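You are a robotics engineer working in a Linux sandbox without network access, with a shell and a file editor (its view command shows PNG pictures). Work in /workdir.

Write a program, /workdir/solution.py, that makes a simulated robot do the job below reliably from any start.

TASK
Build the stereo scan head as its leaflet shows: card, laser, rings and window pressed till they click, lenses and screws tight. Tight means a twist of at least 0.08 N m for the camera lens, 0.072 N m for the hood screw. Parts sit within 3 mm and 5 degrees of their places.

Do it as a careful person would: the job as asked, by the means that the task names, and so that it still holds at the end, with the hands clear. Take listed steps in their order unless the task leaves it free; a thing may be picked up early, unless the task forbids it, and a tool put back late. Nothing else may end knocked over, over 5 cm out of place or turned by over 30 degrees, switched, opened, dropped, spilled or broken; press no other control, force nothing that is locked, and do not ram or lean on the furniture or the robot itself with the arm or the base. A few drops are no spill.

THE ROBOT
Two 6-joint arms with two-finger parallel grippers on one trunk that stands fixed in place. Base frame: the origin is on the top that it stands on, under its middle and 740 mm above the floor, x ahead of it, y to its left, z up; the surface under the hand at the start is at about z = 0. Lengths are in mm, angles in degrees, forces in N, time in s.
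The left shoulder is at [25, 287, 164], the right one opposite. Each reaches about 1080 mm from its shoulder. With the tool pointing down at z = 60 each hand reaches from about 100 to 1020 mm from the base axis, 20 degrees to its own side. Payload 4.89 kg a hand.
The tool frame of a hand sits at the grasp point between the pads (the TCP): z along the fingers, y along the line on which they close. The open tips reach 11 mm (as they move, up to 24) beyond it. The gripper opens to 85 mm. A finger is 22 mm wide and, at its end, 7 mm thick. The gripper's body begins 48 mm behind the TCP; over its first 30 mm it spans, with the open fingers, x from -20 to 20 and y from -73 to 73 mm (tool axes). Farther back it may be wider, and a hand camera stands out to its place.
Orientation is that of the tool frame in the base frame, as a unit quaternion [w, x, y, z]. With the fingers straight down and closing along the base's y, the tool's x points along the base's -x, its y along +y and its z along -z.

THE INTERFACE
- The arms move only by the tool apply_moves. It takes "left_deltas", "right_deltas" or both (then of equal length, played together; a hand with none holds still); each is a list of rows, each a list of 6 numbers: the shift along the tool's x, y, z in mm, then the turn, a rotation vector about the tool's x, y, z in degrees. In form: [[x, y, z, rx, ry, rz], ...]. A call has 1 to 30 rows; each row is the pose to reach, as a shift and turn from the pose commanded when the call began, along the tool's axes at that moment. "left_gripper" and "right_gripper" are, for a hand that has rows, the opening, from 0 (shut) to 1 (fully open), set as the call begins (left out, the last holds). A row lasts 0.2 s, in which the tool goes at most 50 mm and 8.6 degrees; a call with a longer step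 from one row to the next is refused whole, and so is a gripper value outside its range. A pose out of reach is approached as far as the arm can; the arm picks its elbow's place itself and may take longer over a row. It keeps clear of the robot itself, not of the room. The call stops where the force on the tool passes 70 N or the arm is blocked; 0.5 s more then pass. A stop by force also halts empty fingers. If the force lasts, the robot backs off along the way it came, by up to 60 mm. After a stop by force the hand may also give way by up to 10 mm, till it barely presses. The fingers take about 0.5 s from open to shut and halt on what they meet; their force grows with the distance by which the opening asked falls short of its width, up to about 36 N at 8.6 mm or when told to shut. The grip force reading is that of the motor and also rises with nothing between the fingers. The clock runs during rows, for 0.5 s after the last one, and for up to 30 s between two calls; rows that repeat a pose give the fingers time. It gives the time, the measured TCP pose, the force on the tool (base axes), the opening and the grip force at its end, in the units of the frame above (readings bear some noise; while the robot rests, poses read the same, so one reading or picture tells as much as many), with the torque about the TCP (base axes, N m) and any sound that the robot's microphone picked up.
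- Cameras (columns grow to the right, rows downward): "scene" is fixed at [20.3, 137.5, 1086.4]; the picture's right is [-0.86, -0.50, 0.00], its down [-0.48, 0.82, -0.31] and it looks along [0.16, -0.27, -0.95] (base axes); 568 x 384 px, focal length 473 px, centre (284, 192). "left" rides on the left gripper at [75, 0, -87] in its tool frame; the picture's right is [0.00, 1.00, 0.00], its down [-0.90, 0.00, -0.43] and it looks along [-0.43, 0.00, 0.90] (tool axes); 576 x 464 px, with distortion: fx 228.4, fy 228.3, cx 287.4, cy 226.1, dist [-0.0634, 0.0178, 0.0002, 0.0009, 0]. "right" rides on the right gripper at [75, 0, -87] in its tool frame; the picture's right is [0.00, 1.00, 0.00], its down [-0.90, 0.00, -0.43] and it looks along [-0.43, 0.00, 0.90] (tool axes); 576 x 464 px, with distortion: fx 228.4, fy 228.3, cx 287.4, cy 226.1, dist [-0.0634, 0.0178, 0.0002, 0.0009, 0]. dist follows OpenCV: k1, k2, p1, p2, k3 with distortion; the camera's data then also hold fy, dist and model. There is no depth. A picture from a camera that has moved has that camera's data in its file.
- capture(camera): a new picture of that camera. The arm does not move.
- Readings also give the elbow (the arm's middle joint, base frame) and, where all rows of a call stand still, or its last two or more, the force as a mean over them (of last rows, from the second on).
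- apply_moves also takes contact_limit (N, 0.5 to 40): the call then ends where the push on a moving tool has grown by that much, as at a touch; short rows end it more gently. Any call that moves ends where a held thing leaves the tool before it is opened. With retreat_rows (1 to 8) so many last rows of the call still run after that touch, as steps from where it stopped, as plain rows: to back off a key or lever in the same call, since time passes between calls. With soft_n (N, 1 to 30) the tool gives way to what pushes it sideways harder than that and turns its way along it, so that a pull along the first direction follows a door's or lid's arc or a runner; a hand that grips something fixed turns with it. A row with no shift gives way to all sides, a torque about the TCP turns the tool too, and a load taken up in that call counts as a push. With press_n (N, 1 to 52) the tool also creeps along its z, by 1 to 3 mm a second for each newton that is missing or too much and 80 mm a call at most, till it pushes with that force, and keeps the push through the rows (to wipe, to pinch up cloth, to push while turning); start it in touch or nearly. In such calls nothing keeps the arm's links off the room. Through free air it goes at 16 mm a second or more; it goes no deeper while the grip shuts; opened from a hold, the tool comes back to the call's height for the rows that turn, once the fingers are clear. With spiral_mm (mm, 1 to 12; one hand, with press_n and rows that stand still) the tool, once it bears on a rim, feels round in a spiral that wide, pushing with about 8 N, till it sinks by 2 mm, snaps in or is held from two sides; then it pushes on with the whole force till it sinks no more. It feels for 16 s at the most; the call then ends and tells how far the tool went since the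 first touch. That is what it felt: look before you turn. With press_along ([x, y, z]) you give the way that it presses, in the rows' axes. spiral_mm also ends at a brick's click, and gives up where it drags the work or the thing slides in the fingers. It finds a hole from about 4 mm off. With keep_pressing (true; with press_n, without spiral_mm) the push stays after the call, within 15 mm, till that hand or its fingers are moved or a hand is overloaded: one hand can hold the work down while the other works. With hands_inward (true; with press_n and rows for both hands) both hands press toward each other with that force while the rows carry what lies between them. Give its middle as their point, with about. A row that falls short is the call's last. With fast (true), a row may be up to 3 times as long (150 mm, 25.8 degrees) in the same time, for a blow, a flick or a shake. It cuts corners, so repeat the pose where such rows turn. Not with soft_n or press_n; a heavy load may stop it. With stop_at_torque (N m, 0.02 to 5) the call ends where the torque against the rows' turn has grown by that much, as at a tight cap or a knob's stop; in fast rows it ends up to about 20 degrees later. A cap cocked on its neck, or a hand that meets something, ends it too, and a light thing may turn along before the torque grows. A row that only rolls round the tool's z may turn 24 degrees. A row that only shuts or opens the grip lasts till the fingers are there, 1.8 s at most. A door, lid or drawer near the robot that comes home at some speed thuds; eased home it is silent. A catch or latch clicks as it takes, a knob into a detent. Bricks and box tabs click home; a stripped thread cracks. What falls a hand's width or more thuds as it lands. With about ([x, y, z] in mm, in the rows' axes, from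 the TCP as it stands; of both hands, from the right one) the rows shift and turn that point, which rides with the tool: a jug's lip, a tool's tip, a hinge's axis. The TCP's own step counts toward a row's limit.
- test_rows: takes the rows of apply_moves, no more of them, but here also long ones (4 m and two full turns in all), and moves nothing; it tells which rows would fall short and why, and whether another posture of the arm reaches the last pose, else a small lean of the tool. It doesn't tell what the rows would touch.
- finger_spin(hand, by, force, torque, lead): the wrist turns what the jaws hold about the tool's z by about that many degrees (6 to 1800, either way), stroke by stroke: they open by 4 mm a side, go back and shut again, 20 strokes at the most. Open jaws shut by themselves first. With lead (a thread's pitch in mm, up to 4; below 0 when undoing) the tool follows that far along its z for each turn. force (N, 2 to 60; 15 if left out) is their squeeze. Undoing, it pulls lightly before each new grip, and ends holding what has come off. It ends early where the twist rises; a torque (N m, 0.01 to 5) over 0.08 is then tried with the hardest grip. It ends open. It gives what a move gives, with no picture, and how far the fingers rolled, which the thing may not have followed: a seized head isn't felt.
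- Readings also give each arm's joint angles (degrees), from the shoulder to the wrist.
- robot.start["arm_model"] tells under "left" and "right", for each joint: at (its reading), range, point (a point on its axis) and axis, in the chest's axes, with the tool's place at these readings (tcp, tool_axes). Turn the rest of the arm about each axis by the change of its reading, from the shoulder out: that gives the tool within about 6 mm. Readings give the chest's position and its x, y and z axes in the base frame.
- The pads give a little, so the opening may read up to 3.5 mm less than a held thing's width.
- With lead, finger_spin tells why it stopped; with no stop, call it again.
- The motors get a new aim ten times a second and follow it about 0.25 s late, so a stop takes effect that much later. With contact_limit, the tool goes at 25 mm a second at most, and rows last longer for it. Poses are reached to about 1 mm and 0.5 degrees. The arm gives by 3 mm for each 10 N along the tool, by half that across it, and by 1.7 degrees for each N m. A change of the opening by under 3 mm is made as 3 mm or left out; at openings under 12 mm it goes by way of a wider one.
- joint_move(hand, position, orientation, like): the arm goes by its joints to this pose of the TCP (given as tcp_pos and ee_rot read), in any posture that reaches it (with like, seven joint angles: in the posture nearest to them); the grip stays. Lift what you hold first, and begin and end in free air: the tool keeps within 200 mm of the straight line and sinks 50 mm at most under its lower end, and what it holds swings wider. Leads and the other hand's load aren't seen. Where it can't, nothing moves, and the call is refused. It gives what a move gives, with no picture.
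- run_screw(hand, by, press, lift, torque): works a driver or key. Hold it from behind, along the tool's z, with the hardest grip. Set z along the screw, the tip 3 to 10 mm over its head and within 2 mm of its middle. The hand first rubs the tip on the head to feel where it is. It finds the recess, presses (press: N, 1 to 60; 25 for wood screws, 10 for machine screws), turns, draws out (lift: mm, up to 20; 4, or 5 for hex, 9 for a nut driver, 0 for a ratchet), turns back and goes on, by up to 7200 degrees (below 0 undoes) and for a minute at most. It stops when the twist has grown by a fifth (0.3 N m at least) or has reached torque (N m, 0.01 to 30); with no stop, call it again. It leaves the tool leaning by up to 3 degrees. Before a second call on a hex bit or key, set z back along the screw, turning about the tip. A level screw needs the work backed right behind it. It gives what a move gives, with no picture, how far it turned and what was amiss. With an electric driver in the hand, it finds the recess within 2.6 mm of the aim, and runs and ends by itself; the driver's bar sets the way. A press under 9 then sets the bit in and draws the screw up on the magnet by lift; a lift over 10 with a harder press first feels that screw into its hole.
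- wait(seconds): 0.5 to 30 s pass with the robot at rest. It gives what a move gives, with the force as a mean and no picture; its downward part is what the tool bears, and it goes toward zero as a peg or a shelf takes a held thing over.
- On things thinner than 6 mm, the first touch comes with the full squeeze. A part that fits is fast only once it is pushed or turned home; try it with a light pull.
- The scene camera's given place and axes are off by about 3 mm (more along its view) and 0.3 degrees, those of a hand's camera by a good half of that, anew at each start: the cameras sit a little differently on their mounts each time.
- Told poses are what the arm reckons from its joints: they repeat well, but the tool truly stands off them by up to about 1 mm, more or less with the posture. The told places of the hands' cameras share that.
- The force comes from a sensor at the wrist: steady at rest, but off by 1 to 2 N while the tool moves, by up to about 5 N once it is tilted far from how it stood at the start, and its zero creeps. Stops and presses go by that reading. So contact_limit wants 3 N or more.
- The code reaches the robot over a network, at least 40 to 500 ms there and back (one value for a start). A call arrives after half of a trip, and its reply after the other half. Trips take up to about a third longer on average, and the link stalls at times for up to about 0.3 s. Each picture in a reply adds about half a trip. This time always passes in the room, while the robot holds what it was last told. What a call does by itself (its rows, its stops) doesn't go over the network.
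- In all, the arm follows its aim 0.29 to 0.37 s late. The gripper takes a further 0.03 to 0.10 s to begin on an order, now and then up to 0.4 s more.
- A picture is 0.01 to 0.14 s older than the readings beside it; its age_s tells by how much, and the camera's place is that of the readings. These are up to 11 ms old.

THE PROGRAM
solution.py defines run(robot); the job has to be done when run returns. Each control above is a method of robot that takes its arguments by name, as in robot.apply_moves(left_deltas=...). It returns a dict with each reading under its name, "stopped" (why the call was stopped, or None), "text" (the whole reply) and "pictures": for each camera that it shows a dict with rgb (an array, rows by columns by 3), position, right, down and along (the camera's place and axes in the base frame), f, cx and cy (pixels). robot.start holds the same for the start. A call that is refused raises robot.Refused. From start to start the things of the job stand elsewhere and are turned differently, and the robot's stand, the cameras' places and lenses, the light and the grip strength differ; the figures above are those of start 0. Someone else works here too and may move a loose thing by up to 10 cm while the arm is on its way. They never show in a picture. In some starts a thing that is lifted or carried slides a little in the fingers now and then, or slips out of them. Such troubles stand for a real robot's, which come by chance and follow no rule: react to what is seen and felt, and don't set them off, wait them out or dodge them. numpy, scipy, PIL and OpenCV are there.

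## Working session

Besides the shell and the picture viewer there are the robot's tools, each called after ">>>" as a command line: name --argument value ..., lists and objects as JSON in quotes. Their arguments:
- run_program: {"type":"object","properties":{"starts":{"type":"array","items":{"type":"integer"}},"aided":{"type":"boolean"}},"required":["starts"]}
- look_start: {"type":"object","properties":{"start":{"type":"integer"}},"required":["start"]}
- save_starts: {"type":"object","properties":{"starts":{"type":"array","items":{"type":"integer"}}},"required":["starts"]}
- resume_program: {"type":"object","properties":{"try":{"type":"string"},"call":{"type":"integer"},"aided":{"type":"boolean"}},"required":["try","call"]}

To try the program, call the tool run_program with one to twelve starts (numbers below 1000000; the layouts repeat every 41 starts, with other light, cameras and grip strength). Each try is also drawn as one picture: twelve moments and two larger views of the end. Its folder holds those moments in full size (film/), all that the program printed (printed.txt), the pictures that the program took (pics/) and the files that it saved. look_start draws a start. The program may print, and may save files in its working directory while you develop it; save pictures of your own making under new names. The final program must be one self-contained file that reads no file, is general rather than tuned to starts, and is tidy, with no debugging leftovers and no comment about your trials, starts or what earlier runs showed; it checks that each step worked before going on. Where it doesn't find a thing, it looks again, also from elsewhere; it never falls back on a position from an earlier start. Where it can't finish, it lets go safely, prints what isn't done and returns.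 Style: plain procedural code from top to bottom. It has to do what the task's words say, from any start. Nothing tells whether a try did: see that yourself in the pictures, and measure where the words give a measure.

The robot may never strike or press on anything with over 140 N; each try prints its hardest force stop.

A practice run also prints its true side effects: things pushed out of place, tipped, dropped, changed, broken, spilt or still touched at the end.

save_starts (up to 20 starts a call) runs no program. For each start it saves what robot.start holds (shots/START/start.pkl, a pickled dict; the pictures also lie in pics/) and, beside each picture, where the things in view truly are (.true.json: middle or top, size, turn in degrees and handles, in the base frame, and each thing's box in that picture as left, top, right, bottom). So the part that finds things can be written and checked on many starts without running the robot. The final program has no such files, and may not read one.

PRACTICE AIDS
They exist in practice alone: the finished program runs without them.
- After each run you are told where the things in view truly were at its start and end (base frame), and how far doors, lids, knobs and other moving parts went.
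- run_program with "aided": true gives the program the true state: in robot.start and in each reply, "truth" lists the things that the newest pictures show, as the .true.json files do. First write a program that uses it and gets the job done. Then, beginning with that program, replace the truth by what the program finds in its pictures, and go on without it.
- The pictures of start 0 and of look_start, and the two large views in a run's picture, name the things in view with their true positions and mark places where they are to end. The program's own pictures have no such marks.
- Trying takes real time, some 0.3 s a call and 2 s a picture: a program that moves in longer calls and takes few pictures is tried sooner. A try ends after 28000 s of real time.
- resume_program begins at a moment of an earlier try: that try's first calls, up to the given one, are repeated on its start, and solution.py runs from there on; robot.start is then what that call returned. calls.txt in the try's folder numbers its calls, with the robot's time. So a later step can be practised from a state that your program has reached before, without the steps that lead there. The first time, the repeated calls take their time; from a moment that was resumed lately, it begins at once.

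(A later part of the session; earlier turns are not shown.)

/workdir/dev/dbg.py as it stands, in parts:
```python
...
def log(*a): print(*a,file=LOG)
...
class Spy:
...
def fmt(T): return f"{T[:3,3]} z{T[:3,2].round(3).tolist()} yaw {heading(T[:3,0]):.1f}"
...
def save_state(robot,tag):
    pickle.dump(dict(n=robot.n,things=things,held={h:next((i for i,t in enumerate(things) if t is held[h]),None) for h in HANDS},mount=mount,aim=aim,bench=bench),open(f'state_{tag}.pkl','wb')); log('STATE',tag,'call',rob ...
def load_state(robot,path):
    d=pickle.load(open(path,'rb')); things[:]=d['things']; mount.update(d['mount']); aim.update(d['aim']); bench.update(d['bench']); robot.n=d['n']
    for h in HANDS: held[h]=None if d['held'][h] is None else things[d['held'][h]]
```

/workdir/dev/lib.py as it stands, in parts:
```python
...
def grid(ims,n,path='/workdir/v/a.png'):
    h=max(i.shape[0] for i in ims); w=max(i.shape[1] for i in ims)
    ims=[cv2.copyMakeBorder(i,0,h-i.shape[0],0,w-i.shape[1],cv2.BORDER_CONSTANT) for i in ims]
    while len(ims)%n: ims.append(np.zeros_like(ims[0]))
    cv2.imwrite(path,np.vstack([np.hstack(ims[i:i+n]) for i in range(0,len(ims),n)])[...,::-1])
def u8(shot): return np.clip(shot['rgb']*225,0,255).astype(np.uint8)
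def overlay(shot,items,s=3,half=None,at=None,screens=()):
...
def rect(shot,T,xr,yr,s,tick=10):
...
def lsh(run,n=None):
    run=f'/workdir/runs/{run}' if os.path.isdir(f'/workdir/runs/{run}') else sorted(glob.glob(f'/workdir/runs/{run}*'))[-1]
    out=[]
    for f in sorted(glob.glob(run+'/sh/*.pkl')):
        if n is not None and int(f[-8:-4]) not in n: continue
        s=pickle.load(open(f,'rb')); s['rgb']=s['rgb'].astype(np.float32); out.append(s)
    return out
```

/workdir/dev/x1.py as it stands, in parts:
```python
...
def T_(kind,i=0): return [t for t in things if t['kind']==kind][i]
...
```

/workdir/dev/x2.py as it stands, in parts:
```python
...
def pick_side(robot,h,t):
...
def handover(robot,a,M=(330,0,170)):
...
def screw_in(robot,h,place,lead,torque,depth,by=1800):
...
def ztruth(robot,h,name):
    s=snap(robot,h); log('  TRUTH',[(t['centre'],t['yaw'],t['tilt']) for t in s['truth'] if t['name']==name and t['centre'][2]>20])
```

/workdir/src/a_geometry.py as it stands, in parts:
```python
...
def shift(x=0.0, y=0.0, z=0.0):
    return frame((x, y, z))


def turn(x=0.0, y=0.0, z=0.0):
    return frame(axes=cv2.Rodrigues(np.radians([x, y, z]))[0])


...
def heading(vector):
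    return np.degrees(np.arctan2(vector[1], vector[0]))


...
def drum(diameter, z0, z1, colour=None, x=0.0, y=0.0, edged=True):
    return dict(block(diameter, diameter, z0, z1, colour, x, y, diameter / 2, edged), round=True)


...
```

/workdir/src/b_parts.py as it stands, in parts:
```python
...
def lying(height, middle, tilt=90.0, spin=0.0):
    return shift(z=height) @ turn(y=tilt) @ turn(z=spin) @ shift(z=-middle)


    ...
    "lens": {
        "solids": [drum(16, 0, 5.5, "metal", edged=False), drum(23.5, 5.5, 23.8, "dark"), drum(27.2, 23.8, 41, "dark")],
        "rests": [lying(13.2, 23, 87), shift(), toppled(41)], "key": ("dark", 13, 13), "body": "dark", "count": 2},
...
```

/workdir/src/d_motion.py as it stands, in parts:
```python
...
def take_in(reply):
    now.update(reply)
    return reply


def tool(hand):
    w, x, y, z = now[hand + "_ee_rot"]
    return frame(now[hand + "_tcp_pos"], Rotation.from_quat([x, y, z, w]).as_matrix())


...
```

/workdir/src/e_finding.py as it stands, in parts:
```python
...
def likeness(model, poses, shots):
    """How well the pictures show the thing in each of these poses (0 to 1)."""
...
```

```bash
cd /workdir; cat dev/x1.py dev/x2.py dev/survey0.py dev/p2.py dev/p1.py; cat solution.py; dev/lg 016 400 | tail -40
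```

```text
GR={'card':(17,5.6,-2.0),'sink':(16,25,0),'module':(14,29,0),'hood':(18,58,0),'ring':(1.5,52,0),'window':(3,26,0),'laser':(26,20,0),'lens':(27,27,0),'screw':(19,9,0)}
def top_grasp(kind,yaw):
    tip,w,off=GR[kind]
    return shift(0,off,tip+tip_reach(w))@turn(z=yaw)@turn(y=180)
def T_(kind,i=0): return [t for t in things if t['kind']==kind][i]
def screens(*skip): return [(pose_of(t),MODELS[t['kind']]['solids']) for t in things if not any(t is s for s in skip) and t['kind']!='leaflet']
def refit(t,shots,slack=(3,3,0,0,0,4),reaches=(8,5,3,2)):
    T,sh,n=fit(MODELS[t['kind']],t['pose'],shots,slack,reaches=reaches,screens=screens(t))
    log('  refit',t['kind'],'moved',untwist(inverse(t['pose'])@T),round(sh,2),n,fmt(T)); t['pose']=T
def inhand(h,shot,slack=(2,0.3,1,0.5,3,1)):
    t=held[h]; T,sh,n=fit(MODELS[t['kind']],shot['tool']@t['grasp'],[shot],slack,pivot=shot['tool']@shift(z=15),reaches=(6,4,2,2))
    g=inverse(shot['tool'])@T; log('  inhand',t['kind'],untwist(g@inverse(t['grasp'])),g[:3,3],round(sh,2),n); return g
def pick(robot,h,t,yaw):
    w=GR[t['kind']][1]; G=top_grasp(t['kind'],yaw)
    set_grip(robot,h,w+16)
    travel(robot,h,shift(z=45)@t['pose']@G); refit(t,[snap(robot,h)],(3,3,0,0,0,4 if t['kind'] not in('ring','window') else 0))
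    glide(robot,h,t['pose']@G); set_grip(robot,h,0)
    g=inverse(tool(h))@t['pose']; log('  grasp err',untwist(g@G)); g2=inverse(G); g2[[0,2],3]=g[[0,2],3]
    t['grasp']=g2; t['state']='held'; held[h]=t
    glide(robot,h,shift(z=55)@aim[h],80); inhand(h,snap(robot,h))
def insert(robot,h,place,depth,force=0,base='chassis',off=(0,0)):
    t=held[h]; C=T_(base); G=inverse(t['grasp'])
    travel(robot,h,shift(z=depth+35)@C['pose']@place@G); s=snap(robot,h); inhand(h,s); refit(C,[s],(2,2,0,0,0,2),(4,3,2))
    goal=C['pose']@shift(*off)@place@G
    glide(robot,h,shift(z=depth+12)@goal); glide(robot,h,shift(z=depth+2)@goal,25); log('  err',tool(h)[:3,3]-goal[:3,3]); snap(robot,h)
    r=glide(robot,h,shift(z=-1)@goal,10,contact_limit=4); log('  err',tool(h)[:3,3]-goal[:3,3]); snap(robot,h)
    if tool(h)[2,3]-goal[2,3]>depth-2:
        r=play(robot,h,[aim[h]]*3,press_n=max(force,10),spiral_mm=3); aim[h]=tool(h); log('  err',tool(h)[:3,3]-goal[:3,3])
    elif force:
        r=play(robot,h,[aim[h]]*10,press_n=force); aim[h]=tool(h); log('  err',tool(h)[:3,3]-goal[:3,3])
    take_in(robot.wait(seconds=0.5)); snap(robot,h)
    set_grip(robot,h,GR[t['kind']][1]+6); held[h]=None; t['state']='fitted'; t['pose']=C['pose']@place
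    glide(robot,h,shift(z=50)@aim[h]); s=snap(robot,h); refit(C,[s],(2,2,0,0,0,2),(4,3,2)); t['pose']=C['pose']@place; refit(t,[s],(.3,.3,3,0,0,1))
def setup(robot,start):
    take_in(robot.start)
    for h in HANDS: aim[h]=tool(h)
    for t in truth_of(start):
        k=NAMES.get(t['name']); x,y,z=t['centre']
        if t['name']=='scan head leaflet': bench['fixtures']=[wedge(x,y,t['yaw'])]
        if not k: continue
        if k=='driver': P=shift(x,y,15)@turn(z=t['yaw'])@turn(y=-87)@shift(z=-95)
        elif t['tilt']>45:
            L={'laser':42,'lens':41,'screw':26}[k]; P=shift(x,y,z)@turn(z=t['yaw']+(0 if k=='laser' else 180))@turn(y=t['tilt'])@shift(z=-L/2)
        else: P=shift(x,y,t['foot_top_z'][0])@turn(z=t['yaw']+(90 if k=='sink' else 0))
        things.append(dict(kind=k,state='loose',pose=P))
    if not any(t['kind']=='holder' for t in things): things.append(dict(kind='holder',state='loose',pose=T_('card')['pose']@shift(0,-22,-4)))
def calib(robot,h):
    C=T_('chassis'); shots=[]
    for yaw,back,z in [(0,60,70),(90,0,80),(-90,0,80),(-170 if h=='left' else 170,0,80)]:
        travel(robot,h,fingers_down((*C['pose'][:2,3],z),yaw)@shift(x=-back)); shots.append(snap(robot,h))
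    C['pose'],sh,n=fit(MODELS['chassis'],C['pose'],shots,[3,3,0,0,0,2],reaches=(10,7,4,3,2,2),calibrate=True); log('calib',h,sh,fmt(C['pose']),untwist(mount[h]))
SIDE={'laser':(9,20,4),'lens':(10,23.5,5),'screw':(2,5,0.6)}   # pad centre along the axis, width, tip height over the table
GR['laser']=(29,20,0); GR['screw']=(22.6,9,0)
def side_grasp(t):
    c,w,tip=SIDE[t['kind']]; p=carry(t['pose'],(0,0,c))
    return fingers_down((p[0],p[1],tip+tip_reach(w)),heading(t['pose'][:3,2]))
def pick_side(robot,h,t):
    c,w,tip=SIDE[t['kind']]
    set_grip(robot,h,w+18)
    travel(robot,h,shift(z=50)@side_grasp(t)); s=snap(robot,h)
    spot(t,s); travel(robot,h,shift(z=45)@side_grasp(t)); s=snap(robot,h); spot(t,s)
    T,sh,n=fit(MODELS[t['kind']],t['pose'],[s],(3,3,0,0,0,6),pivot=shift(*carry(t['pose'],(0,0,18))),reaches=(8,5,3,2),screens=screens(t)); log('  refit',T[:3,3]-t['pose'][:3,3],angle_between(T[:3,2],t['pose'][:3,2]),sh,n); t['pose']=T
    glide(robot,h,shift(z=6)@side_grasp(t)); glide(robot,h,side_grasp(t),20,contact_limit=4); set_grip(robot,h,0)
    g=inverse(tool(h))@t['pose']; g[1,3]=0
    t['grasp']=g; t['state']='held'; held[h]=t
    glide(robot,h,shift(z=55)@aim[h],80); inhand(h,snap(robot,h))
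def handover(robot,a,M=(330,0,170)):
    b=OTHER[a]; t=held[a]; s=1 if a=='left' else -1; kind=t['kind']
    A=fingers_down(M,-90*s)@turn(y=-45)
    P=A@t['grasp']
    zb=-P[:3,2]; xb=unit(np.array([-1.0,0,0])-zb*(-zb[0])); 
    tip,w,_=GR[kind]
    B=frame(carry(P,(0,0,tip+tip_reach(w))),np.c_[xb,np.cross(zb,xb),zb])
    if solve_arm(b,B) is None: B=B@turn(z=180)
    log('A',fmt(A),solve_arm(a,A),'B',fmt(B),solve_arm(b,B))
    set_grip(robot,b,w+14)
    travel(robot,a,A); travel(robot,b,B@shift(z=-50),False); snap(robot,b); snap(robot,a)
    r=robot.test_rows(**{b+'_deltas':[[0,0,z,0,0,0] for z in (20,30,40,45,50,55)]}); log(r['text'])
    glide(robot,b,B@shift(z=-15)); snap(robot,b); glide(robot,b,B,25,contact_limit=5); log('  err',untwist(inverse(B)@tool(b))); snap(robot,b); snap(robot,a)
    P=pose_of(t); set_grip(robot,b,0); snap(robot,b); set_grip(robot,a,SIDE[kind][1]+14)
    held[a]=None; held[b]=t; t['grasp']=inverse(top_grasp(kind,0))
    glide(robot,b,aim[b]@shift(z=-50)); inhand(b,snap(robot,b)); snap(robot,a)
def screw_in(robot,h,place,lead,torque,depth,by=1800):
    t=held[h]; C=T_('hood'); G=inverse(t['grasp'])
    travel(robot,h,shift(z=depth+20)@C['pose']@place@G); s=snap(robot,h); inhand(h,s); refit(C,[s],(2,2,0,0,0,2),(4,3,2))
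    goal=C['pose']@place@G
    glide(robot,h,shift(z=depth+3)@goal,40); log('  err',tool(h)[:3,3]-goal[:3,3]); snap(robot,h)
    r=glide(robot,h,shift(z=-1)@goal,12,contact_limit=4); log('  err',tool(h)[:3,3]-goal[:3,3]); snap(robot,h)
    if tool(h)[2,3]-goal[2,3]>depth-2:
        r=play(robot,h,[aim[h]]*3,press_n=6,spiral_mm=3); aim[h]=tool(h); log('  err',tool(h)[:3,3]-goal[:3,3]); snap(robot,h)
    return goal

def pose_from_truth(t):
    k=NAMES.get(t['name']); x,y,z=t['centre']
    if k=='driver': return shift(x,y,15)@turn(z=t['yaw'])@turn(y=-87)@shift(z=-95)
    if t['tilt']>45:
        L={'laser':42,'lens':41,'screw':26}[k]; return shift(x,y,z)@turn(z=t['yaw']+(0 if k=='laser' else 180))@turn(y=t['tilt'])@shift(z=-L/2)
    return shift(x,y,t['foot_top_z'][0])@turn(z=t['yaw']+(90 if k=='sink' else 0))
def from_truth(t,s):
    tr=s['truth']['things'] if isinstance(s['truth'],dict) else s['truth']
    c=[pose_from_truth(u) for u in tr if NAMES.get(u['name'])==t['kind']]
    P=min(c,key=lambda P:np.linalg.norm(P[:3,3]-t['pose'][:3,3])); log('  truth',fmt(P),'had',fmt(t['pose'])); t['pose']=P

def spot(t,s):
    c=carry(t['pose'],(0,0,15)); F=sightings(t['kind'],[s],(c[0]-35,c[0]+35,c[1]-35,c[1]+35),MODELS[t['kind']]['rests'][:1])
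    log('  spot',[round(f['score'],2) for f in F],fmt(F[0]['pose'])); t['pose']=F[0]['pose']
def touch(robot,h,P,top):
    """height of what lies under closed finger tips"""
    at=lambda z:frame((P[0,3],P[1,3],z+tip_reach(0)),P[:3,:3])
    glide(robot,h,at(top+8),60); set_grip(robot,h,0)
    r=glide(robot,h,at(top-12),6,contact_limit=3); z=tool(h)[2,3]-tip_reach(0); log('  TOUCH',round(z,2),r[h+'_ft_force']); glide(robot,h,at(top+8),60); return z
def ztruth(robot,h,name):
    s=snap(robot,h); log('  TRUTH',[(t['centre'],t['yaw'],t['tilt']) for t in s['truth'] if t['name']==name and t['centre'][2]>20])
exec(open('/workdir/dev/dbg.py').read())
def run(robot):
    robot=Spy(robot); take_in(robot.start)
    bench['fixtures']=[(np.eye(4),[block(400,2000,0,265,x=720)])]
    for h in HANDS:
        aim[h]=tool(h); glide(robot,h,shift(z=max(345-aim[h][2,3],1))@aim[h],left_gripper=0.1) if h=='left' else glide(robot,h,shift(z=max(345-aim[h][2,3],1))@aim[h],right_gripper=0.1)
    V={'left':[(290,150,390,10,45),(380,200,300,0,0),(380,0,300,0,0),(240,0,300,0,0),(110,0,300,0,0),(100,200,300,0,0),(240,200,300,0,0)],
       'right':[(290,-300,390,-10,45),(380,-380,300,0,0),(380,-190,300,0,0),(240,-190,300,0,0),(100,-190,300,0,0),(240,-380,300,0,0)]}
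    for h in HANDS:
        for x,y,z,yaw,lean in V[h]:
            P=fingers_down((x,y,z),yaw)@turn(y=-lean)@shift(-75,0,87)
            try: travel(robot,h,P)
            except Trouble as e: log('TROUBLE',e,x,y); continue
            snap(robot,h); glide(robot,h,aim[h]@shift(y=45 if h=='right' else -45),200); snap(robot,h)
        park(robot,h)
exec(open('/workdir/dev/lib.py').read())
NAMES={'scan head chassis':'chassis','copper heat sink':'sink','camera module':'module','scan head hood':'hood','circuit card':'card','laser module':'laser','camera lens':'lens','lamp ring':'ring','laser window':'window','cross screwdriver':'driver','hood screw':'screw','card and screw holder':'holder'}
def truths(S):
    seen={}
    for s in S:
        for t in s['truth'] or []:
            if t['name'] in NAMES: seen[(NAMES[t['name']],round(t['centre'][0]/6),round(t['centre'][1]/6))]=dict(t,kind=NAMES[t['name']])
    return list(seen.values())
def mid(kind,pose):
    sol=MODELS[kind]['solids']; return carry(pose,(0,0,max(s['middle'][2]+s['half'][2] for s in sol)/2))
if __name__=='__main__':
  for r in sys.argv[1].split(','):
    S=lsh('011_start'+r); tr=truths(S); S=[s for s in S if s['tool'][2,2]<-0.9][::2]
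    print('==',r)
    for kind in (sys.argv[2].split(',') if len(sys.argv)>2 else MODELS):
        t0=time.time(); F=sightings(kind,S,(-40,640,-560,380),MODELS[kind]['rests'][:1]); out=[]
        for f in F[:MODELS[kind]['count']+2]:
            c=mid(kind,f['pose']); d=min([np.linalg.norm(c[:2]-t['centre'][:2]) for t in tr if t['kind']==kind]+[999])
            T,sh,n=fit(MODELS[kind],f['pose'],best_shots(S,c,3),(3,3,0,0,0,5),pivot=shift(*c),reaches=(3,2,2))
            out.append(f"{f['score']:.2f}/{sh:.2f}"+(f"*{d:.0f}" if d<12 else f"@{c[0]:.0f},{c[1]:.0f}"))
        print(f"{kind:8s}{time.time()-t0:4.1f}s n={len(F)}",*out)
exec(open('/workdir/dev/lib.py').read())
def ortho(S,z,xs,ys):
    X=np.stack(np.broadcast_arrays(xs[:,None],ys[None,:],float(z)),-1)
    ims=[];ws=[]
    for s in S:
        uv=project(s,X); e=camera(s)[:3,3]; v=e-X; d=np.linalg.norm(v,axis=-1)
        ims.append(sample(s['rgb'],uv)); ws.append(sample(unhidden(s),uv)*(v[...,2]/d)**8)
    ims=np.array(ims); ws=np.array(ws)
    return (ims*ws[...,None]).sum(0)/(ws.sum(0)[...,None]+1e-9)
if __name__=='__main__':
    out=[]
    for r in ['1','4','11','14']:
        S=lsh('011_start'+r+'/..'*0) if 0 else [dict(s,rgb=s['rgb'].astype(np.float32)) for s in [pickle.load(open(f,'rb')) for f in sorted(glob.glob(f'/workdir/runs/011_start{r}/sh/*.pkl'))]]
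        S=[s for s in S if s['tool'][2,2]<-0.9]
        o=ortho(S,4,np.arange(-40,620,1.1),np.arange(-560,400,1.1)); out.append(np.clip(o*215,0,255).astype(np.uint8))
    grid(out,2)
exec(open('/workdir/dev/dbg.py').read()); exec(open('/workdir/dev/x1.py').read()); exec(open('/workdir/dev/x2.py').read())
def run(robot):
    robot=Spy(robot); take_in(robot.start); load_state(robot,'/workdir/runs/015_start8/state_screw1.pkl'); h='left'
    s=snap(robot,h); C=T_('hood'); refit(C,[s],(2,2,0,0,0,2),(4,3,2))
    P=frame(carry(C['pose'],(SCREW_X,0,0)),aim[h][:3,:3])
    at=lambda z:frame((P[0,3],P[1,3],z+tip_reach(9)),P[:3,:3])
    set_grip(robot,h,16); glide(robot,h,at(66)); glide(robot,h,at(49.8),30)
    for T in (0.08,0.12,0.16,0.2,0.25,0.3,0.4):
        glide(robot,h,at(49.8)@turn(z=-33)); set_grip(robot,h,0)
        r=play(robot,h,[at(49.8)@turn(z=a) for a in np.arange(-27,34,6)],stop_at_torque=T); log('  TORQUE',T,r[h+'_wrist_torque'],r[h+'_ft_force'],untwist(inverse(at(49.8))@tool(h)),r['stopped'])
        set_grip(robot,h,16); ztruth(robot,h,'hood screw'); ztruth(robot,h,'scan head hood')
#434 snap left by ztruth
  TRUTH [([318.0, -199.0, 40.0], -140.0, 0)]
#435 snap left by ztruth
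  TRUTH [([321.0, -95.0, 31.0], -92.0, 0)]
#436 851.3 {'left': 9} l:[318.1, -198.7, 74.7] F[0.1, -0.3, -0.4] w16.4  
#437 852.6 {'left': 1, 'left_gripper': 0.0} l:[318.0, -198.8, 75.1] F[-0.5, 0.0, 0.8] w8.8  
#438 855.6 {'left': 11, 'stop_at_torque': 0.2} l:[319.0, -199.3, 76.9] F[1.1, 0.2, 7.0] w0.0  
  TORQUE 0.2 [0.01, -0.07, 0.01] [1.1, 0.2, 7.0] [-0.64  0.72 -2.61 -0.33  0.17 32.76] None
#439 857.3 {'left': 1, 'left_gripper': 0.18823529411764706} l:[318.9, -199.3, 76.9] F[-0.5, 0.0, 0.1] w16.0  
#440 snap left by ztruth
  TRUTH [([318.0, -199.0, 40.0], -140.0, 0)]
#441 snap left by ztruth
  TRUTH [([321.0, -95.0, 31.0], -92.0, 0)]
#442 860.6 {'left': 9} l:[318.0, -198.6, 73.3] F[0.2, 0.7, 4.9] w16.0  
#443 862.0 {'left': 1, 'left_gripper': 0.0} l:[318.1, -198.8, 73.3] F[-0.1, 1.1, 5.1] w8.8  
#444 866.7 {'left': 11, 'stop_at_torque': 0.25} l:[318.2, -198.9, 73.5] F[0.2, -0.2, 3.2] w8.8  
  TORQUE 0.25 [0.02, 0.07, 0.1] [0.2, -0.2, 3.2] [-0.25 -0.09  0.79 -0.08  0.08 32.5 ] None
#445 868.3 {'left': 1, 'left_gripper': 0.18823529411764706} l:[318.3, -198.9, 73.3] F[-0.1, -0.3, 3.0] w16.4  
#446 snap left by ztruth
  TRUTH [([318.0, -199.0, 40.0], -142.0, 0)]
#447 snap left by ztruth
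  TRUTH [([321.0, -95.0, 31.0], -92.0, 0)]
#448 871.6 {'left': 9} l:[318.2, -198.5, 73.3] F[-0.2, -0.6, 3.3] w16.4  
#449 873.0 {'left': 1, 'left_gripper': 0.0} l:[318.2, -198.6, 73.3] F[-0.2, -0.6, 3.1] w8.8  
#450 876.5 {'left': 11, 'stop_at_torque': 0.3} l:[317.9, -198.3, 73.6] F[0.0, 0.2, -0.4] w8.8  
  TORQUE 0.3 [-0.07, -0.06, 0.09] [0.0, 0.2, -0.4] [ 0.34 -0.4   0.69 -0.08 -0.08 32.91] None
#451 878.2 {'left': 1, 'left_gripper': 0.18823529411764706} l:[317.9, -198.3, 73.6] F[-0.4, 0.1, -0.5] w16.4  
#452 snap left by ztruth
  TRUTH [([318.0, -199.0, 40.0], -144.0, 0)]
#453 snap left by ztruth
  TRUTH [([321.0, -94.0, 31.0], -92.0, 0)]
#454 881.4 {'left': 9} l:[317.8, -198.3, 73.5] F[-0.4, 0.0, -0.5] w16.4  
#455 882.6 {'left': 1, 'left_gripper': 0.0} l:[317.8, -198.5, 73.5] F[-0.8, -0.6, -0.6] w8.8  
#456 885.7 {'left': 11, 'stop_at_torque': 0.4} l:[318.1, -198.7, 73.6] F[-0.6, 0.5, -0.3] w8.8  
  TORQUE 0.4 [-0.05, -0.07, 0.09] [-0.6, 0.5, -0.3] [-0.06 -0.2   0.69  0.08 -0.08 33.01] None
#457 886.9 {'left': 1, 'left_gripper': 0.18823529411764706} l:[318.1, -198.7, 73.6] F[-0.7, -0.2, -0.9] w16.4  
#458 snap left by ztruth
  TRUTH [([318.0, -199.0, 40.0], -144.0, 0)]
#459 snap left by ztruth
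  TRUTH [([321.0, -94.0, 31.0], -92.0, 0)]
```

```bash
cd /workdir
cat > solution.py <<'E'
exec(open('/workdir/dev/dbg.py').read()); exec(open('/workdir/dev/x1.py').read()); exec(open('/workdir/dev/x2.py').read())
def run(robot):
    robot=Spy(robot); take_in(robot.start); load_state(robot,'/workdir/runs/015_start8/state_screw1.pkl')
    for t in things: log(t['kind'],t['state'],fmt(t['pose']))
    for h in HANDS: log(h,fmt(tool(h)),held[h] and held[h]['kind'])
E
python - <<'E'
exec(open('/workdir/dev/lib.py').read())
d=pickle.load(open('/workdir/runs/015_start8/state_screw1.pkl','rb'))
for t in d['things']: print(t['kind'],t['state'],t['pose'][:3,3],t['pose'][:3,2],heading(t['pose'][:3,0]))
print(d['held'],d['aim'],d['n'])
E
tail -30 runs/016_start8/printed.txt; ls runs/016_start8
```

```text
chassis loose [320.85 -96.41   0.  ] [0. 0. 1.] -91.31578442306932
sink fitted [312.49 -74.04   4.13] [0. 0. 1.] 89.40265291903899
module fitted [322.63 -28.64   4.92] [0. 0. 1.] -91.49700810894436
module fitted [ 319.54 -164.26    6.21] [0. 0. 1.] -91.5311768133765
hood fitted [320.89 -95.91   6.02] [0. 0. 1.] -91.29312648354752
card fitted [338.75 -96.16   6.53] [0. 0. 1.] -91.93752280293418
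laser fitted [ 316.38 -116.58    6.72] [0. 0. 1.] -1.3158049915522003
lens loose [ 271.33 -237.02   11.93] [ 0.37 -0.93  0.05] -68.0
lens loose [ 129.16 -116.68   11.93] [-0.64  0.76  0.05] 130.0
screw loose [ 517.04 -369.28    1.42] [0.69 0.71 0.12] 46.0
ring loose [535. 195.   0.] [0. 0. 1.] -47.0
screw held [ 506.35 -283.73    1.77] [ 0.41 -0.9   0.12] -65.356448576077
ring loose [128.  69.   0.] [0. 0. 1.] 146.0
window loose [ 246. -193.    0.] [0. 0. 1.] -149.0
driver loose [ 509.2  -157.95   10.03] [-0.14  0.99  0.05] -82.0
holder loose [ 413.   -304.38    0.  ] [0. 0. 1.] -89.0
{'left': None, 'right': None} {'left': array([[   0.02,    1.  ,   -0.  ,  318.54],
       [   1.  ,   -0.02,   -0.  , -199.95],
       [  -0.  ,   -0.  ,   -1.  ,  128.45],
       [   0.  ,    0.  ,    0.  ,    1.  ]]), 'right': array([[  -0.82,    0.57,    0.  ,  430.41],
       [   0.57,    0.82,   -0.  , -515.78],
       [  -0.  ,    0.  ,   -1.  ,  466.59],
       [   0.  ,    0.  ,    0.  ,    1.  ]])} 413
calls.txt
film
film.png
log.txt
pics
printed.txt
sh
solution.py
```

```bash
cd /workdir; cat > solution.py <<'E'
exec(open('/workdir/dev/dbg.py').read()); exec(open('/workdir/dev/x1.py').read()); exec(open('/workdir/dev/x2.py').read())
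def run(robot):
    robot=Spy(robot); take_in(robot.start); load_state(robot,'/workdir/runs/015_start8/state_screw1.pkl')
    t=T_('lens',0)
    pick_side(robot,'right',t); handover(robot,'right'); h='left'
    save_state(robot,'lensheld')
    C=T_('hood')
    goal=screw_in(robot,h,shift(CAMERA_X,0,30.5)@turn(z=-90),0,0,19)
    save_state(robot,'lensin')
    for i in range(3):
        r=take_in(robot.finger_spin(hand=h,by=720,force=15,torque=0.15,lead=0.5)); aim[h]=tool(h); log('  err',tool(h)[:3,3]-goal[:3,3]); ztruth(robot,h,'camera lens')
E
```

```text
(no output)
```

>>> resume_program --try "015_start8" --call 413 --aided true

```text
start 8: the program ran to its end; ended at 890 s after 42 calls; force stops 0; side effects: none; picture: runs/017_start8/film.png
truly, at the start (base frame, mm): scan head chassis middle [320.0, -96.0, 23.0], turned -91.0 degrees; copper heat sink middle [88.0, -236.0, 17.0], turned 144.0 degrees; camera module middle [248.0, 71.0, 18.0], turned -16.0 degrees; camera module middle [191.0, -19.0, 18.0], turned 64.0 degrees; scan head hood middle [405.0, -100.0, 25.0], turned -87.0 degrees; circuit card middle [435.0, -304.0, 22.0], turned -89.0 degrees; laser module middle [500.0, -240.0, 10.0], turned 157.0 degrees; camera lens middle [279.0, -256.0, 13.0], turned 112.0 degrees; camera lens middle [116.0, -101.0, 13.0], turned -50.0 degrees; hood screw middle [526.0, -360.0, 3.0], turned -134.0 degrees; lamp ring middle [535.0, 195.0, 6.0], turned -47.0 degrees; hood screw middle [511.0, -300.0, 3.0], turned -179.0 degrees; lamp ring middle [128.0, 69.0, 6.0], turned 146.0 degrees; laser window middle [246.0, -193.0, 8.0], turned -149.0 degrees; scan head leaflet middle [642.0, -100.0, 133.0], turned -90.0 degrees; cross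 screwdriver middle [496.0, -64.0, 15.0], turned -82.0 degrees
truly, at the end (base frame, mm): scan head chassis middle [322.0, -95.0, 23.0], turned -92.0 degrees; camera module middle [324.0, -27.0, 24.0], turned -92.0 degrees; camera module middle [319.0, -163.0, 24.0], turned -2.0 degrees; scan head hood middle [321.0, -95.0, 31.0], turned -92.0 degrees; laser module middle [317.0, -115.0, 27.0], turned -94.0 degrees; camera lens middle [307.0, -247.0, 13.0], turned 170.0 degrees; camera lens middle [116.0, -101.0, 13.0], turned -50.0 degrees; hood screw middle [526.0, -360.0, 3.0], turned -134.0 degrees; lamp ring middle [535.0, 195.0, 6.0], turned -47.0 degrees; hood screw middle [319.0, -199.0, 40.0], turned -139.0 degrees; lamp ring middle [128.0, 69.0, 6.0], turned 146.0 degrees; laser window middle [246.0, -193.0, 8.0], turned -149.0 degrees; card and screw holder middle [411.0, -304.0, 8.0], turned -89.0 degrees; cross screwdriver middle [496.0, -64.0, 15.0], turned -82.0 degrees; scan head leaflet middle [642.0, -100.0, 133.0], turned -90.0 degrees; thumb screw middle [323.0, 222.0, 39.0], turned -90.0 degrees
```

```bash
cd /workdir; dev/lg 017 300
```

```text
#414 824.4 {'right': 1, 'right_gripper': 0.48823529411764705} r:[431.0, -515.6, 466.7] F[0.7, 1.7, -0.2] w42.0  
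#415 830.3 {'left': 25} l:[429.3, 515.4, 467.4] F[-0.3, 0.1, -0.3] w0.0  
#416 834.3 {'right': 16} r:[276.8, -246.3, 78.6] F[1.5, 1.0, 0.2] w42.0  
#417 snap right by pick_side
  spot [np.float64(0.8)] [ 261.05 -247.48   12.  ] z[0.882, -0.468, 0.052] yaw -28.0
#418 837.4 {'right': 9} r:[270.9, -252.9, 73.3] F[0.8, 0.8, 0.3] w42.0  
#419 snap right by pick_side
  spot [np.float64(0.84)] [ 265.8  -285.51   12.  ] z[0.73, 0.682, 0.052] yaw 43.0
  refit [ 0.04 -0.39  0.  ] 1.3763735891433864 0.19951744263663015 68
#420 840.6 {'right': 10} r:[273.0, -279.1, 35.0] F[0.9, 1.3, -0.4] w42.0  
#421 841.8 {'right': 2, 'contact_limit': 4} r:[272.6, -278.9, 29.0] F[0.7, 1.3, -0.6] w42.0  
#422 843.3 {'right': 1, 'right_gripper': 0.0} r:[272.5, -278.9, 29.0] F[0.9, 1.1, -0.6] w0.0  
#423 845.0 {'right': 4} r:[272.7, -279.0, 84.5] F[1.2, 1.3, -0.6] w0.0  
#424 snap right by pick_side
  inhand lens [-0. -0.  0.  0.  0.  0.] [ 9.58  0.   17.05] 0.0 0
A [330.   0. 170.] z[0.0, 0.707, -0.707] yaw -90.0 [ 21.27  -3.4  139.24 155.78  48.78 -61.17] B [330.13  39.22 189.2 ] z[-0.002, -0.666, -0.746] yaw 179.9 [ 16.45 -12.2  138.82 140.63  50.26  21.48]
#425 846.7 {'left': 1, 'left_gripper': 0.4823529411764706} l:[429.3, 515.4, 467.4] F[-0.4, -0.2, -0.2] w40.8  
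#426 849.8 {'right': 11} r:[328.6, 0.2, 169.1] F[-0.2, 1.2, -0.4] w0.0  
#427 854.1 {'left': 17} l:[330.1, 72.7, 226.6] F[-0.2, -0.1, 0.3] w40.8  
#428 snap left by handover
#429 snap right by handover
every row is in reach
#431 856.2 {'left': 2} l:[329.9, 50.0, 200.2] F[-1.0, -0.5, -0.1] w40.8  
#432 snap left by handover
#433 858.1 {'left': 4, 'contact_limit': 5} l:[330.0, 39.4, 189.1] F[-0.7, -0.2, 0.0] w40.8  
  err [ 0.13  0.21 -0.05  0.09  0.    0.07]
#434 snap left by handover
#435 snap right by handover
#436 860.4 {'left': 1, 'left_gripper': 0.0} l:[330.1, 39.5, 189.1] F[-0.9, 0.0, 0.0] w0.0  
#437 snap left by handover
#438 861.9 {'right': 1, 'right_gripper': 0.4411764705882353} r:[328.6, 0.0, 169.1] F[-0.1, 1.2, -0.5] w38.0  
#439 863.4 {'left': 3} l:[330.2, 73.0, 227.0] F[-1.1, -0.5, 0.2] w0.0  
#440 snap left by handover
  inhand lens [-1.05 -0.01 -0.16  0.01 -1.44  0.  ] [-2.33 -0.01 50.79] 0.3 20
#441 snap right by handover
STATE lensheld call 441
#442 869.0 {'right': 21} r:[430.6, -514.2, 467.7] F[0.8, 2.0, -0.2] w38.0  
#443 874.3 {'left': 22} l:[342.0, -104.5, 157.4] F[0.0, -0.1, -0.4] w0.0  
#444 876.4 {'left': 6} l:[319.6, -164.1, 125.9] F[0.0, 0.2, -0.3] w0.0  
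#445 snap left by screw_in
  inhand lens [-1.7  -0.01 -0.27  0.02 -2.33  0.  ] [-3.77 -0.02 50.66] 0.37 17
  refit hood moved [-1.16  0.25  0.    0.    0.   -0.53] 0.96 270 [321.16 -94.75   6.02] z[0.0, 0.0, 1.0] yaw -91.8
#446 878.1 {'left': 3} l:[318.9, -163.2, 109.4] F[-0.5, 0.1, 0.0] w0.0  
  err [-0.09 -0.48 21.91]
#447 snap left by screw_in
#448 881.3 {'left': 10, 'contact_limit': 4} l:[319.5, -162.9, 86.9] F[-0.5, 0.2, -0.2] w0.0  
  err [ 0.51 -0.18 -0.59]
#449 snap left by screw_in
STATE lensin call 449
#450 883.9 finger_spin {'hand': 'left', 'by': 720, 'force': 15, 'torque': 0.15, 'lead': 0.5} l:[319.5, -162.9, 86.9] F[-0.4, 0.0, -0.1] w0.0  | fingers rolled: 0.0 | strokes: 0 | stopped: the jaws are shut, and hold nothing STOP:the jaws are shut, and hold nothing
  err [ 0.51 -0.18 -0.59]
#451 snap left by ztruth
  TRUTH []
#452 886.5 finger_spin {'hand': 'left', 'by': 720, 'force': 15, 'torque': 0.15, 'lead': 0.5} l:[319.5, -162.9, 86.9] F[-0.5, 0.2, -0.4] w0.0  | fingers rolled: 0.0 | strokes: 0 | stopped: the jaws are shut, and hold nothing STOP:the jaws are shut, and hold nothing
  err [ 0.51 -0.18 -0.59]
#453 snap left by ztruth
  TRUTH []
#454 889.2 finger_spin {'hand': 'left', 'by': 720, 'force': 15, 'torque': 0.15, 'lead': 0.5} l:[319.5, -162.9, 86.9] F[-0.4, 0.1, -0.2] w0.0  | fingers rolled: 0.0 | strokes: 0 | stopped: the jaws are shut, and hold nothing STOP:the jaws are shut, and hold nothing
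  err [ 0.51 -0.18 -0.59]
#455 snap left by ztruth
  TRUTH []
```

```bash
cd /workdir; python - <<'E'
exec(open('/workdir/dev/lib.py').read())
S=lsh('017',[417,419,424])
grid([cv2.resize(u8(s)[100:400,130:450],None,fx=1.6,fy=1.6) for s in S],3)
for s in S: print([ (t['centre'],t['yaw'],t['tilt']) for t in s['truth'] if t['name']=='camera lens'])
E
```

```text
[([279.0, -256.0, 13.0], 112.0, 87), ([116.0, -101.0, 13.0], -50.0, 87)]
[([279.0, -256.0, 13.0], 112.0, 87), ([116.0, -101.0, 13.0], -50.0, 87)]
[([307.0, -247.0, 13.0], 170.0, 87), ([116.0, -101.0, 13.0], -50.0, 87)]
```

View /workdir/v/a.png

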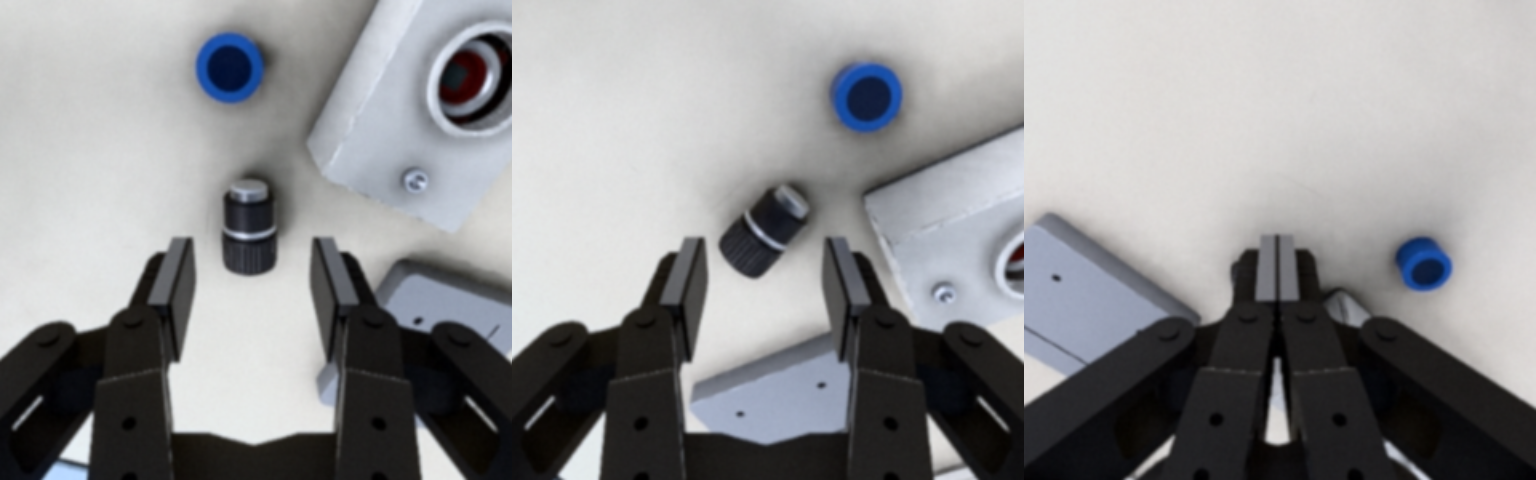

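```bash
cd /workdir; cat > dev/t.py <<'E'
exec(open('/workdir/dev/lib.py').read())
S=lsh('017',[417,419]); mount.update(S[0]['mount'])
M=MODELS['lens']
P=shift(279,-256,0)@turn(z=-68)@lying(13.2,20.5,87)
T,sh,n=fit(M,P,S,(3,3,1,0,0,5),pivot=shift(279,-256,13)); print(T,sh,n)
print(likeness(M,[P,T],S[:1]),likeness(M,[P,T],S[1:]))
ims=[overlay(s,[(M,T)],8,half=(40,40)) for s in S]
for s in S:
    ims.append(cv2.resize(rect(s,shift(*T[:3,3])@turn(z=heading(T[:3,2]))@shift(z=12),(-15,55),(-35,35),9,5),(640,640)))
grid(ims,2)
E
python dev/t.py
```

```text
[[   0.02    0.92    0.39  270.48]
 [  -0.05    0.39   -0.92 -236.51]
 [  -1.      0.      0.05   12.68]
 [   0.      0.      0.      1.  ]] 0.8919631968492844 142
[0.66 0.65] [0.43 0.4 ]
```

View /workdir/v/a.png

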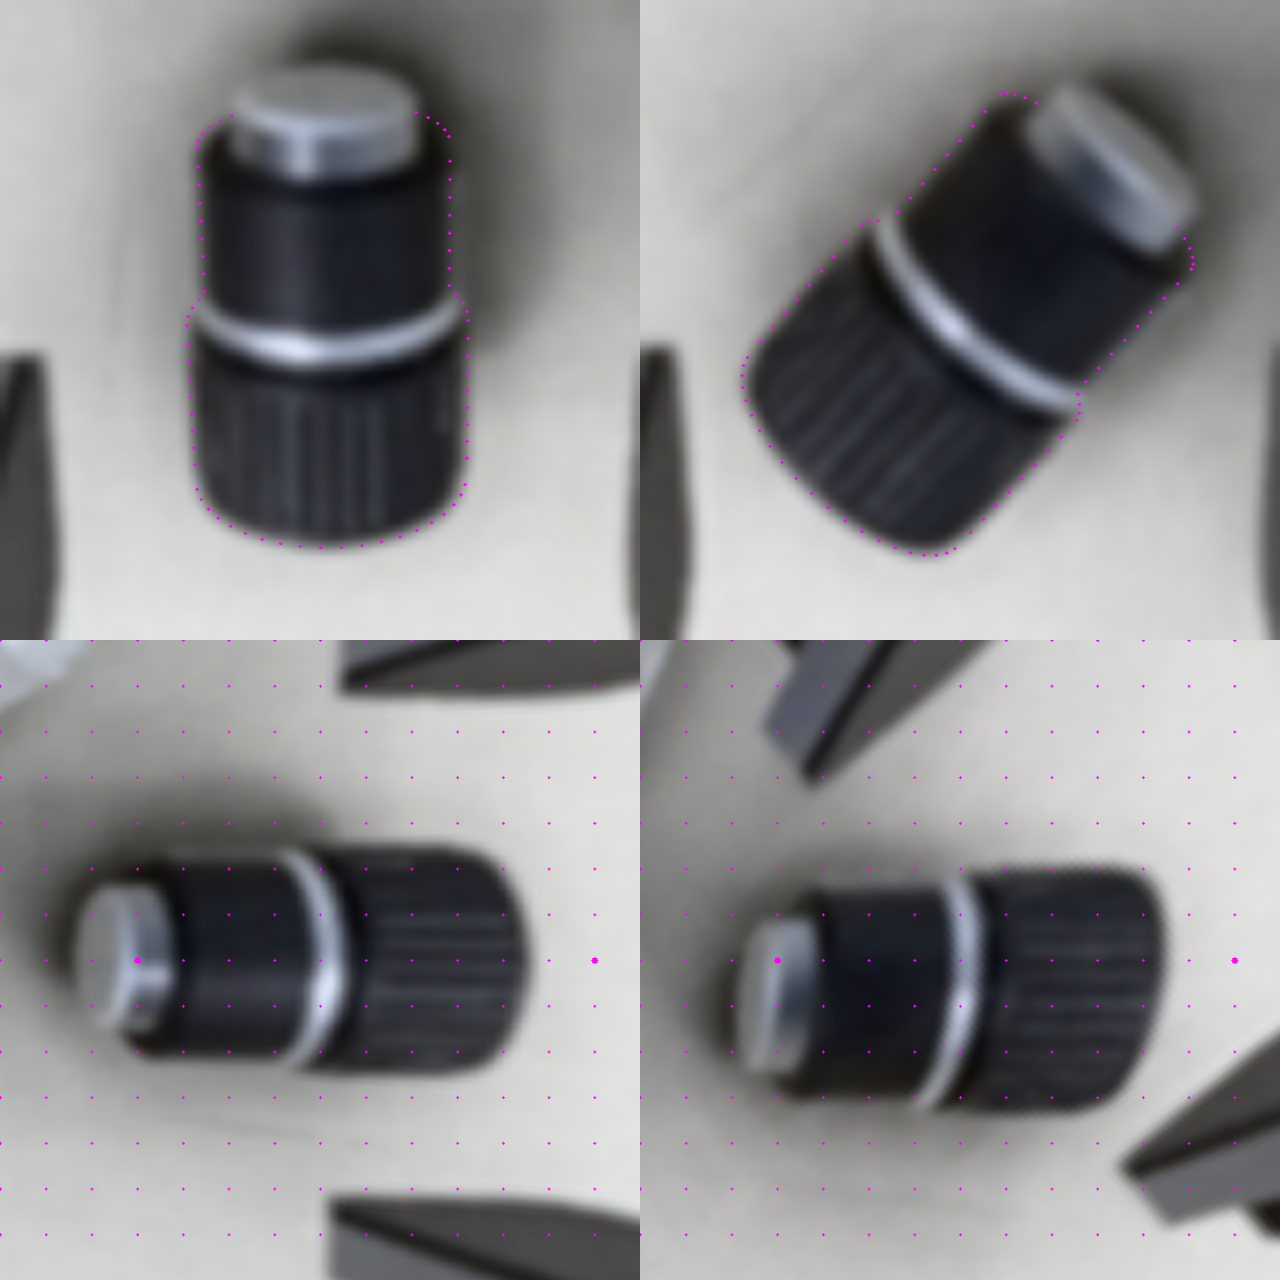

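```bash
cd /workdir; python - <<'E'
import re
p='/workdir/src/b_parts.py'; s=open(p).read()
s=s.replace('''drum(23.5, 5.5, 23.8, "dark"), drum(27.2, 23.8, 41, "dark")],''','''drum(23.5, 5.5, 21.4, "dark"),
                   drum(25.4, 21.4, 23.6, "metal", edged=False), drum(27.2, 23.6, 41, "dark")],''')
open(p,'w').write(s)
E
python dev/t.py
sed -i 's/    spot(t,s); travel(robot,h,shift(z=45)@side_grasp(t)); s=snap(robot,h); spot(t,s)/    if t["kind"]=="screw": spot(t,s); travel(robot,h,shift(z=45)@side_grasp(t)); s=snap(robot,h); spot(t,s)/' dev/x2.py
```

```text
[[   0.02    0.92    0.39  270.52]
 [  -0.05    0.39   -0.92 -236.52]
 [  -1.      0.      0.05   12.64]
 [   0.      0.      0.      1.  ]] 0.91475669286753 133
[0.7 0.7] [0.43 0.41]
```

>>> resume_program --try "015_start8" --call 413 --aided true

```text
start 8: the program ran to its end; ended at 981 s after 41 calls; force stops 0; side effects: none; picture: runs/018_start8/film.png
truly, at the start (base frame, mm): scan head chassis middle [320.0, -96.0, 23.0], turned -91.0 degrees; copper heat sink middle [88.0, -236.0, 17.0], turned 144.0 degrees; camera module middle [248.0, 71.0, 18.0], turned -16.0 degrees; camera module middle [191.0, -19.0, 18.0], turned 64.0 degrees; scan head hood middle [405.0, -100.0, 25.0], turned -87.0 degrees; circuit card middle [435.0, -304.0, 22.0], turned -89.0 degrees; laser module middle [500.0, -240.0, 10.0], turned 157.0 degrees; camera lens middle [279.0, -256.0, 13.0], turned 112.0 degrees; camera lens middle [116.0, -101.0, 13.0], turned -50.0 degrees; hood screw middle [526.0, -360.0, 3.0], turned -134.0 degrees; lamp ring middle [535.0, 195.0, 6.0], turned -47.0 degrees; hood screw middle [511.0, -300.0, 3.0], turned -179.0 degrees; lamp ring middle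 [128.0, 69.0, 6.0], turned 146.0 degrees; laser window middle [246.0, -193.0, 8.0], turned -149.0 degrees; scan head leaflet middle [642.0, -100.0, 133.0], turned -90.0 degrees; cross screwdriver middle [496.0, -64.0, 15.0], turned -82.0 degrees
truly, at the end (base frame, mm): scan head chassis middle [341.0, -98.0, 23.0], turned -108.0 degrees; camera module middle [361.0, -33.0, 24.0], turned -108.0 degrees; camera module middle [319.0, -162.0, 24.0], turned -17.0 degrees; scan head hood middle [341.0, -97.0, 31.0], turned -108.0 degrees; laser module middle [331.0, -115.0, 27.0], turned -111.0 degrees; camera lens middle [319.0, -162.0, 58.0], turned 72.0 degrees; camera lens middle [116.0, -101.0, 13.0], turned -50.0 degrees; hood screw middle [526.0, -360.0, 3.0], turned -134.0 degrees; lamp ring middle [535.0, 195.0, 6.0], turned -47.0 degrees; hood screw middle [308.0, -196.0, 40.0], turned -155.0 degrees; lamp ring middle [128.0, 69.0, 6.0], turned 146.0 degrees; laser window middle [246.0, -193.0, 8.0], turned -149.0 degrees; card and screw holder middle [411.0, -304.0, 8.0], turned -89.0 degrees; cross screwdriver middle [496.0, -64.0, 15.0], turned -82.0 degrees; scan head leaflet middle [642.0, -100.0, 133.0], turned -90.0 degrees; thumb screw middle [323.0, 222.0, 39.0], turned -90.0 degrees
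```

```bash
cd /workdir; dev/lg 018 400 | grep -v snap
```

```text
#414 824.4 {'right': 1, 'right_gripper': 0.48823529411764705} r:[431.0, -515.6, 466.7] F[0.7, 1.7, -0.2] w42.0  
#415 830.3 {'left': 25} l:[429.3, 515.4, 467.4] F[-0.3, 0.1, -0.3] w0.0  
#416 834.3 {'right': 16} r:[276.8, -246.3, 78.6] F[1.5, 1.0, 0.2] w42.0  
  refit [-0.88 -0.01  0.  ] 1.1081265665850994 0.9092380521476121 67
#418 835.9 {'right': 2} r:[275.2, -246.4, 35.0] F[1.0, 1.6, 0.5] w42.0  
#419 837.1 {'right': 2, 'contact_limit': 4} r:[275.3, -246.4, 28.7] F[0.8, 1.7, -0.4] w42.0  
#420 838.4 {'right': 1, 'right_gripper': 0.0} r:[275.3, -246.4, 28.8] F[0.5, 1.4, -0.1] w24.8  
#421 840.1 {'right': 4} r:[274.6, -246.3, 83.4] F[0.7, 1.5, -1.3] w24.8  
  inhand lens [-0.23 -0.02 -0.09  0.   -0.24  0.07] [10.23 -0.01 16.82] 0.67 12
A [330.   0. 170.] z[0.0, 0.707, -0.707] yaw -90.0 [ 21.27  -3.4  139.24 155.78  48.78 -61.17] B [329.98  38.6  188.48] z[0.0, -0.67, -0.743] yaw -180.0 [ 16.44 -12.06 139.11 141.38  50.05  21.69]
#423 841.8 {'left': 1, 'left_gripper': 0.4823529411764706} l:[429.3, 515.4, 467.4] F[-0.3, -0.2, -0.7] w40.8  
#424 847.5 {'right': 24} r:[330.7, -13.2, 166.8] F[-0.4, 0.3, -1.0] w24.8  
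#425 848.8 {'right': 2} r:[329.9, -0.6, 169.7] F[-0.9, 1.1, -0.4] w24.8  
#426 853.0 {'left': 17} l:[329.8, 72.0, 225.7] F[-1.5, -0.6, 0.0] w40.8  
every row is in reach
#430 855.1 {'left': 2} l:[329.6, 49.3, 199.7] F[-1.2, 0.4, 0.3] w40.8  
#432 857.1 {'left': 4, 'contact_limit': 5} l:[330.0, 38.9, 188.3] F[-1.4, -0.4, 0.1] w40.8  
  err [-0.02  0.34 -0.06 -0.09 -0.09  0.04]
#435 858.9 {'left': 1, 'left_gripper': 0.0} l:[330.0, 39.1, 188.9] F[-1.7, -1.0, 1.0] w26.8  
#437 860.5 {'right': 1, 'right_gripper': 0.4411764705882353} r:[329.9, -0.5, 169.6] F[-0.5, 1.4, -0.6] w37.2  
#438 862.0 {'left': 3} l:[330.1, 72.2, 225.7] F[-0.9, -0.5, -1.1] w26.8  
  inhand lens [ 0.61 -0.    0.21 -0.02 -0.14 -0.  ] [ 0.48  0.01 51.18] 0.79 34
STATE lensheld call 440
#441 867.7 {'right': 21} r:[429.3, -516.1, 466.8] F[1.7, 1.6, -0.4] w37.2  
#442 873.0 {'left': 22} l:[341.4, -104.6, 157.6] F[-0.3, -0.1, -1.1] w26.8  
#443 875.0 {'left': 6} l:[319.7, -163.6, 126.4] F[-0.1, 0.0, -0.8] w26.8  
  inhand lens [ 0.83  0.03  0.14  0.02  0.22 -0.  ] [ 1.02  0.01 51.1 ] 0.49 34
  refit hood moved [-1.09  0.29  0.    0.    0.   -0.52] 0.95 270 [321.2  -94.83   6.02] z[0.0, 0.0, 1.0] yaw -91.8
#445 876.8 {'left': 3} l:[319.3, -162.9, 109.6] F[-0.4, 0.2, -0.4] w26.8  
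  err [ 0.25 -0.11 22.11]
#447 879.8 {'left': 10, 'contact_limit': 4} l:[319.1, -163.0, 90.7] F[-0.2, -0.3, 0.7] w26.8 stopped in row 10 (left hand) TOUCH
  err [ 0.05 -0.21  3.21]
STATE lensin call 448
#449 931.5 finger_spin {'hand': 'left', 'by': 720, 'force': 15, 'torque': 0.15, 'lead': 0.5} l:[319.7, -163.2, 90.0] F[-0.3, -0.4, -0.3] w40.4  | fingers rolled: 720.0 | strokes: 5 
  err [ 0.65 -0.41  2.51]
  TRUTH [([320.0, -163.0, 58.0], 87.0, 0)]
#451 967.4 finger_spin {'hand': 'left', 'by': 720, 'force': 15, 'torque': 0.15, 'lead': 0.5} l:[319.9, -163.0, 89.5] F[-0.8, 0.1, -0.3] w40.4  | fingers rolled: 330.0 | strokes: 4 | stopped: the twist at the wrist rose to the torque asked for STOP:the twist at the wrist rose to the torque asked for
  err [ 0.85 -0.21  2.01]
  TRUTH [([319.0, -162.0, 58.0], 86.0, 0)]
#453 980.2 finger_spin {'hand': 'left', 'by': 720, 'force': 15, 'torque': 0.15, 'lead': 0.5} l:[319.9, -162.7, 89.6] F[-0.6, -0.1, -0.2] w39.6  | fingers rolled: 6.0 | strokes: 2 | stopped: the twist at the wrist rose to the torque asked for STOP:the twist at the wrist rose to the torque asked for
  err [0.85 0.09 2.11]
  TRUTH [([319.0, -162.0, 58.0], 72.0, 0)]
```

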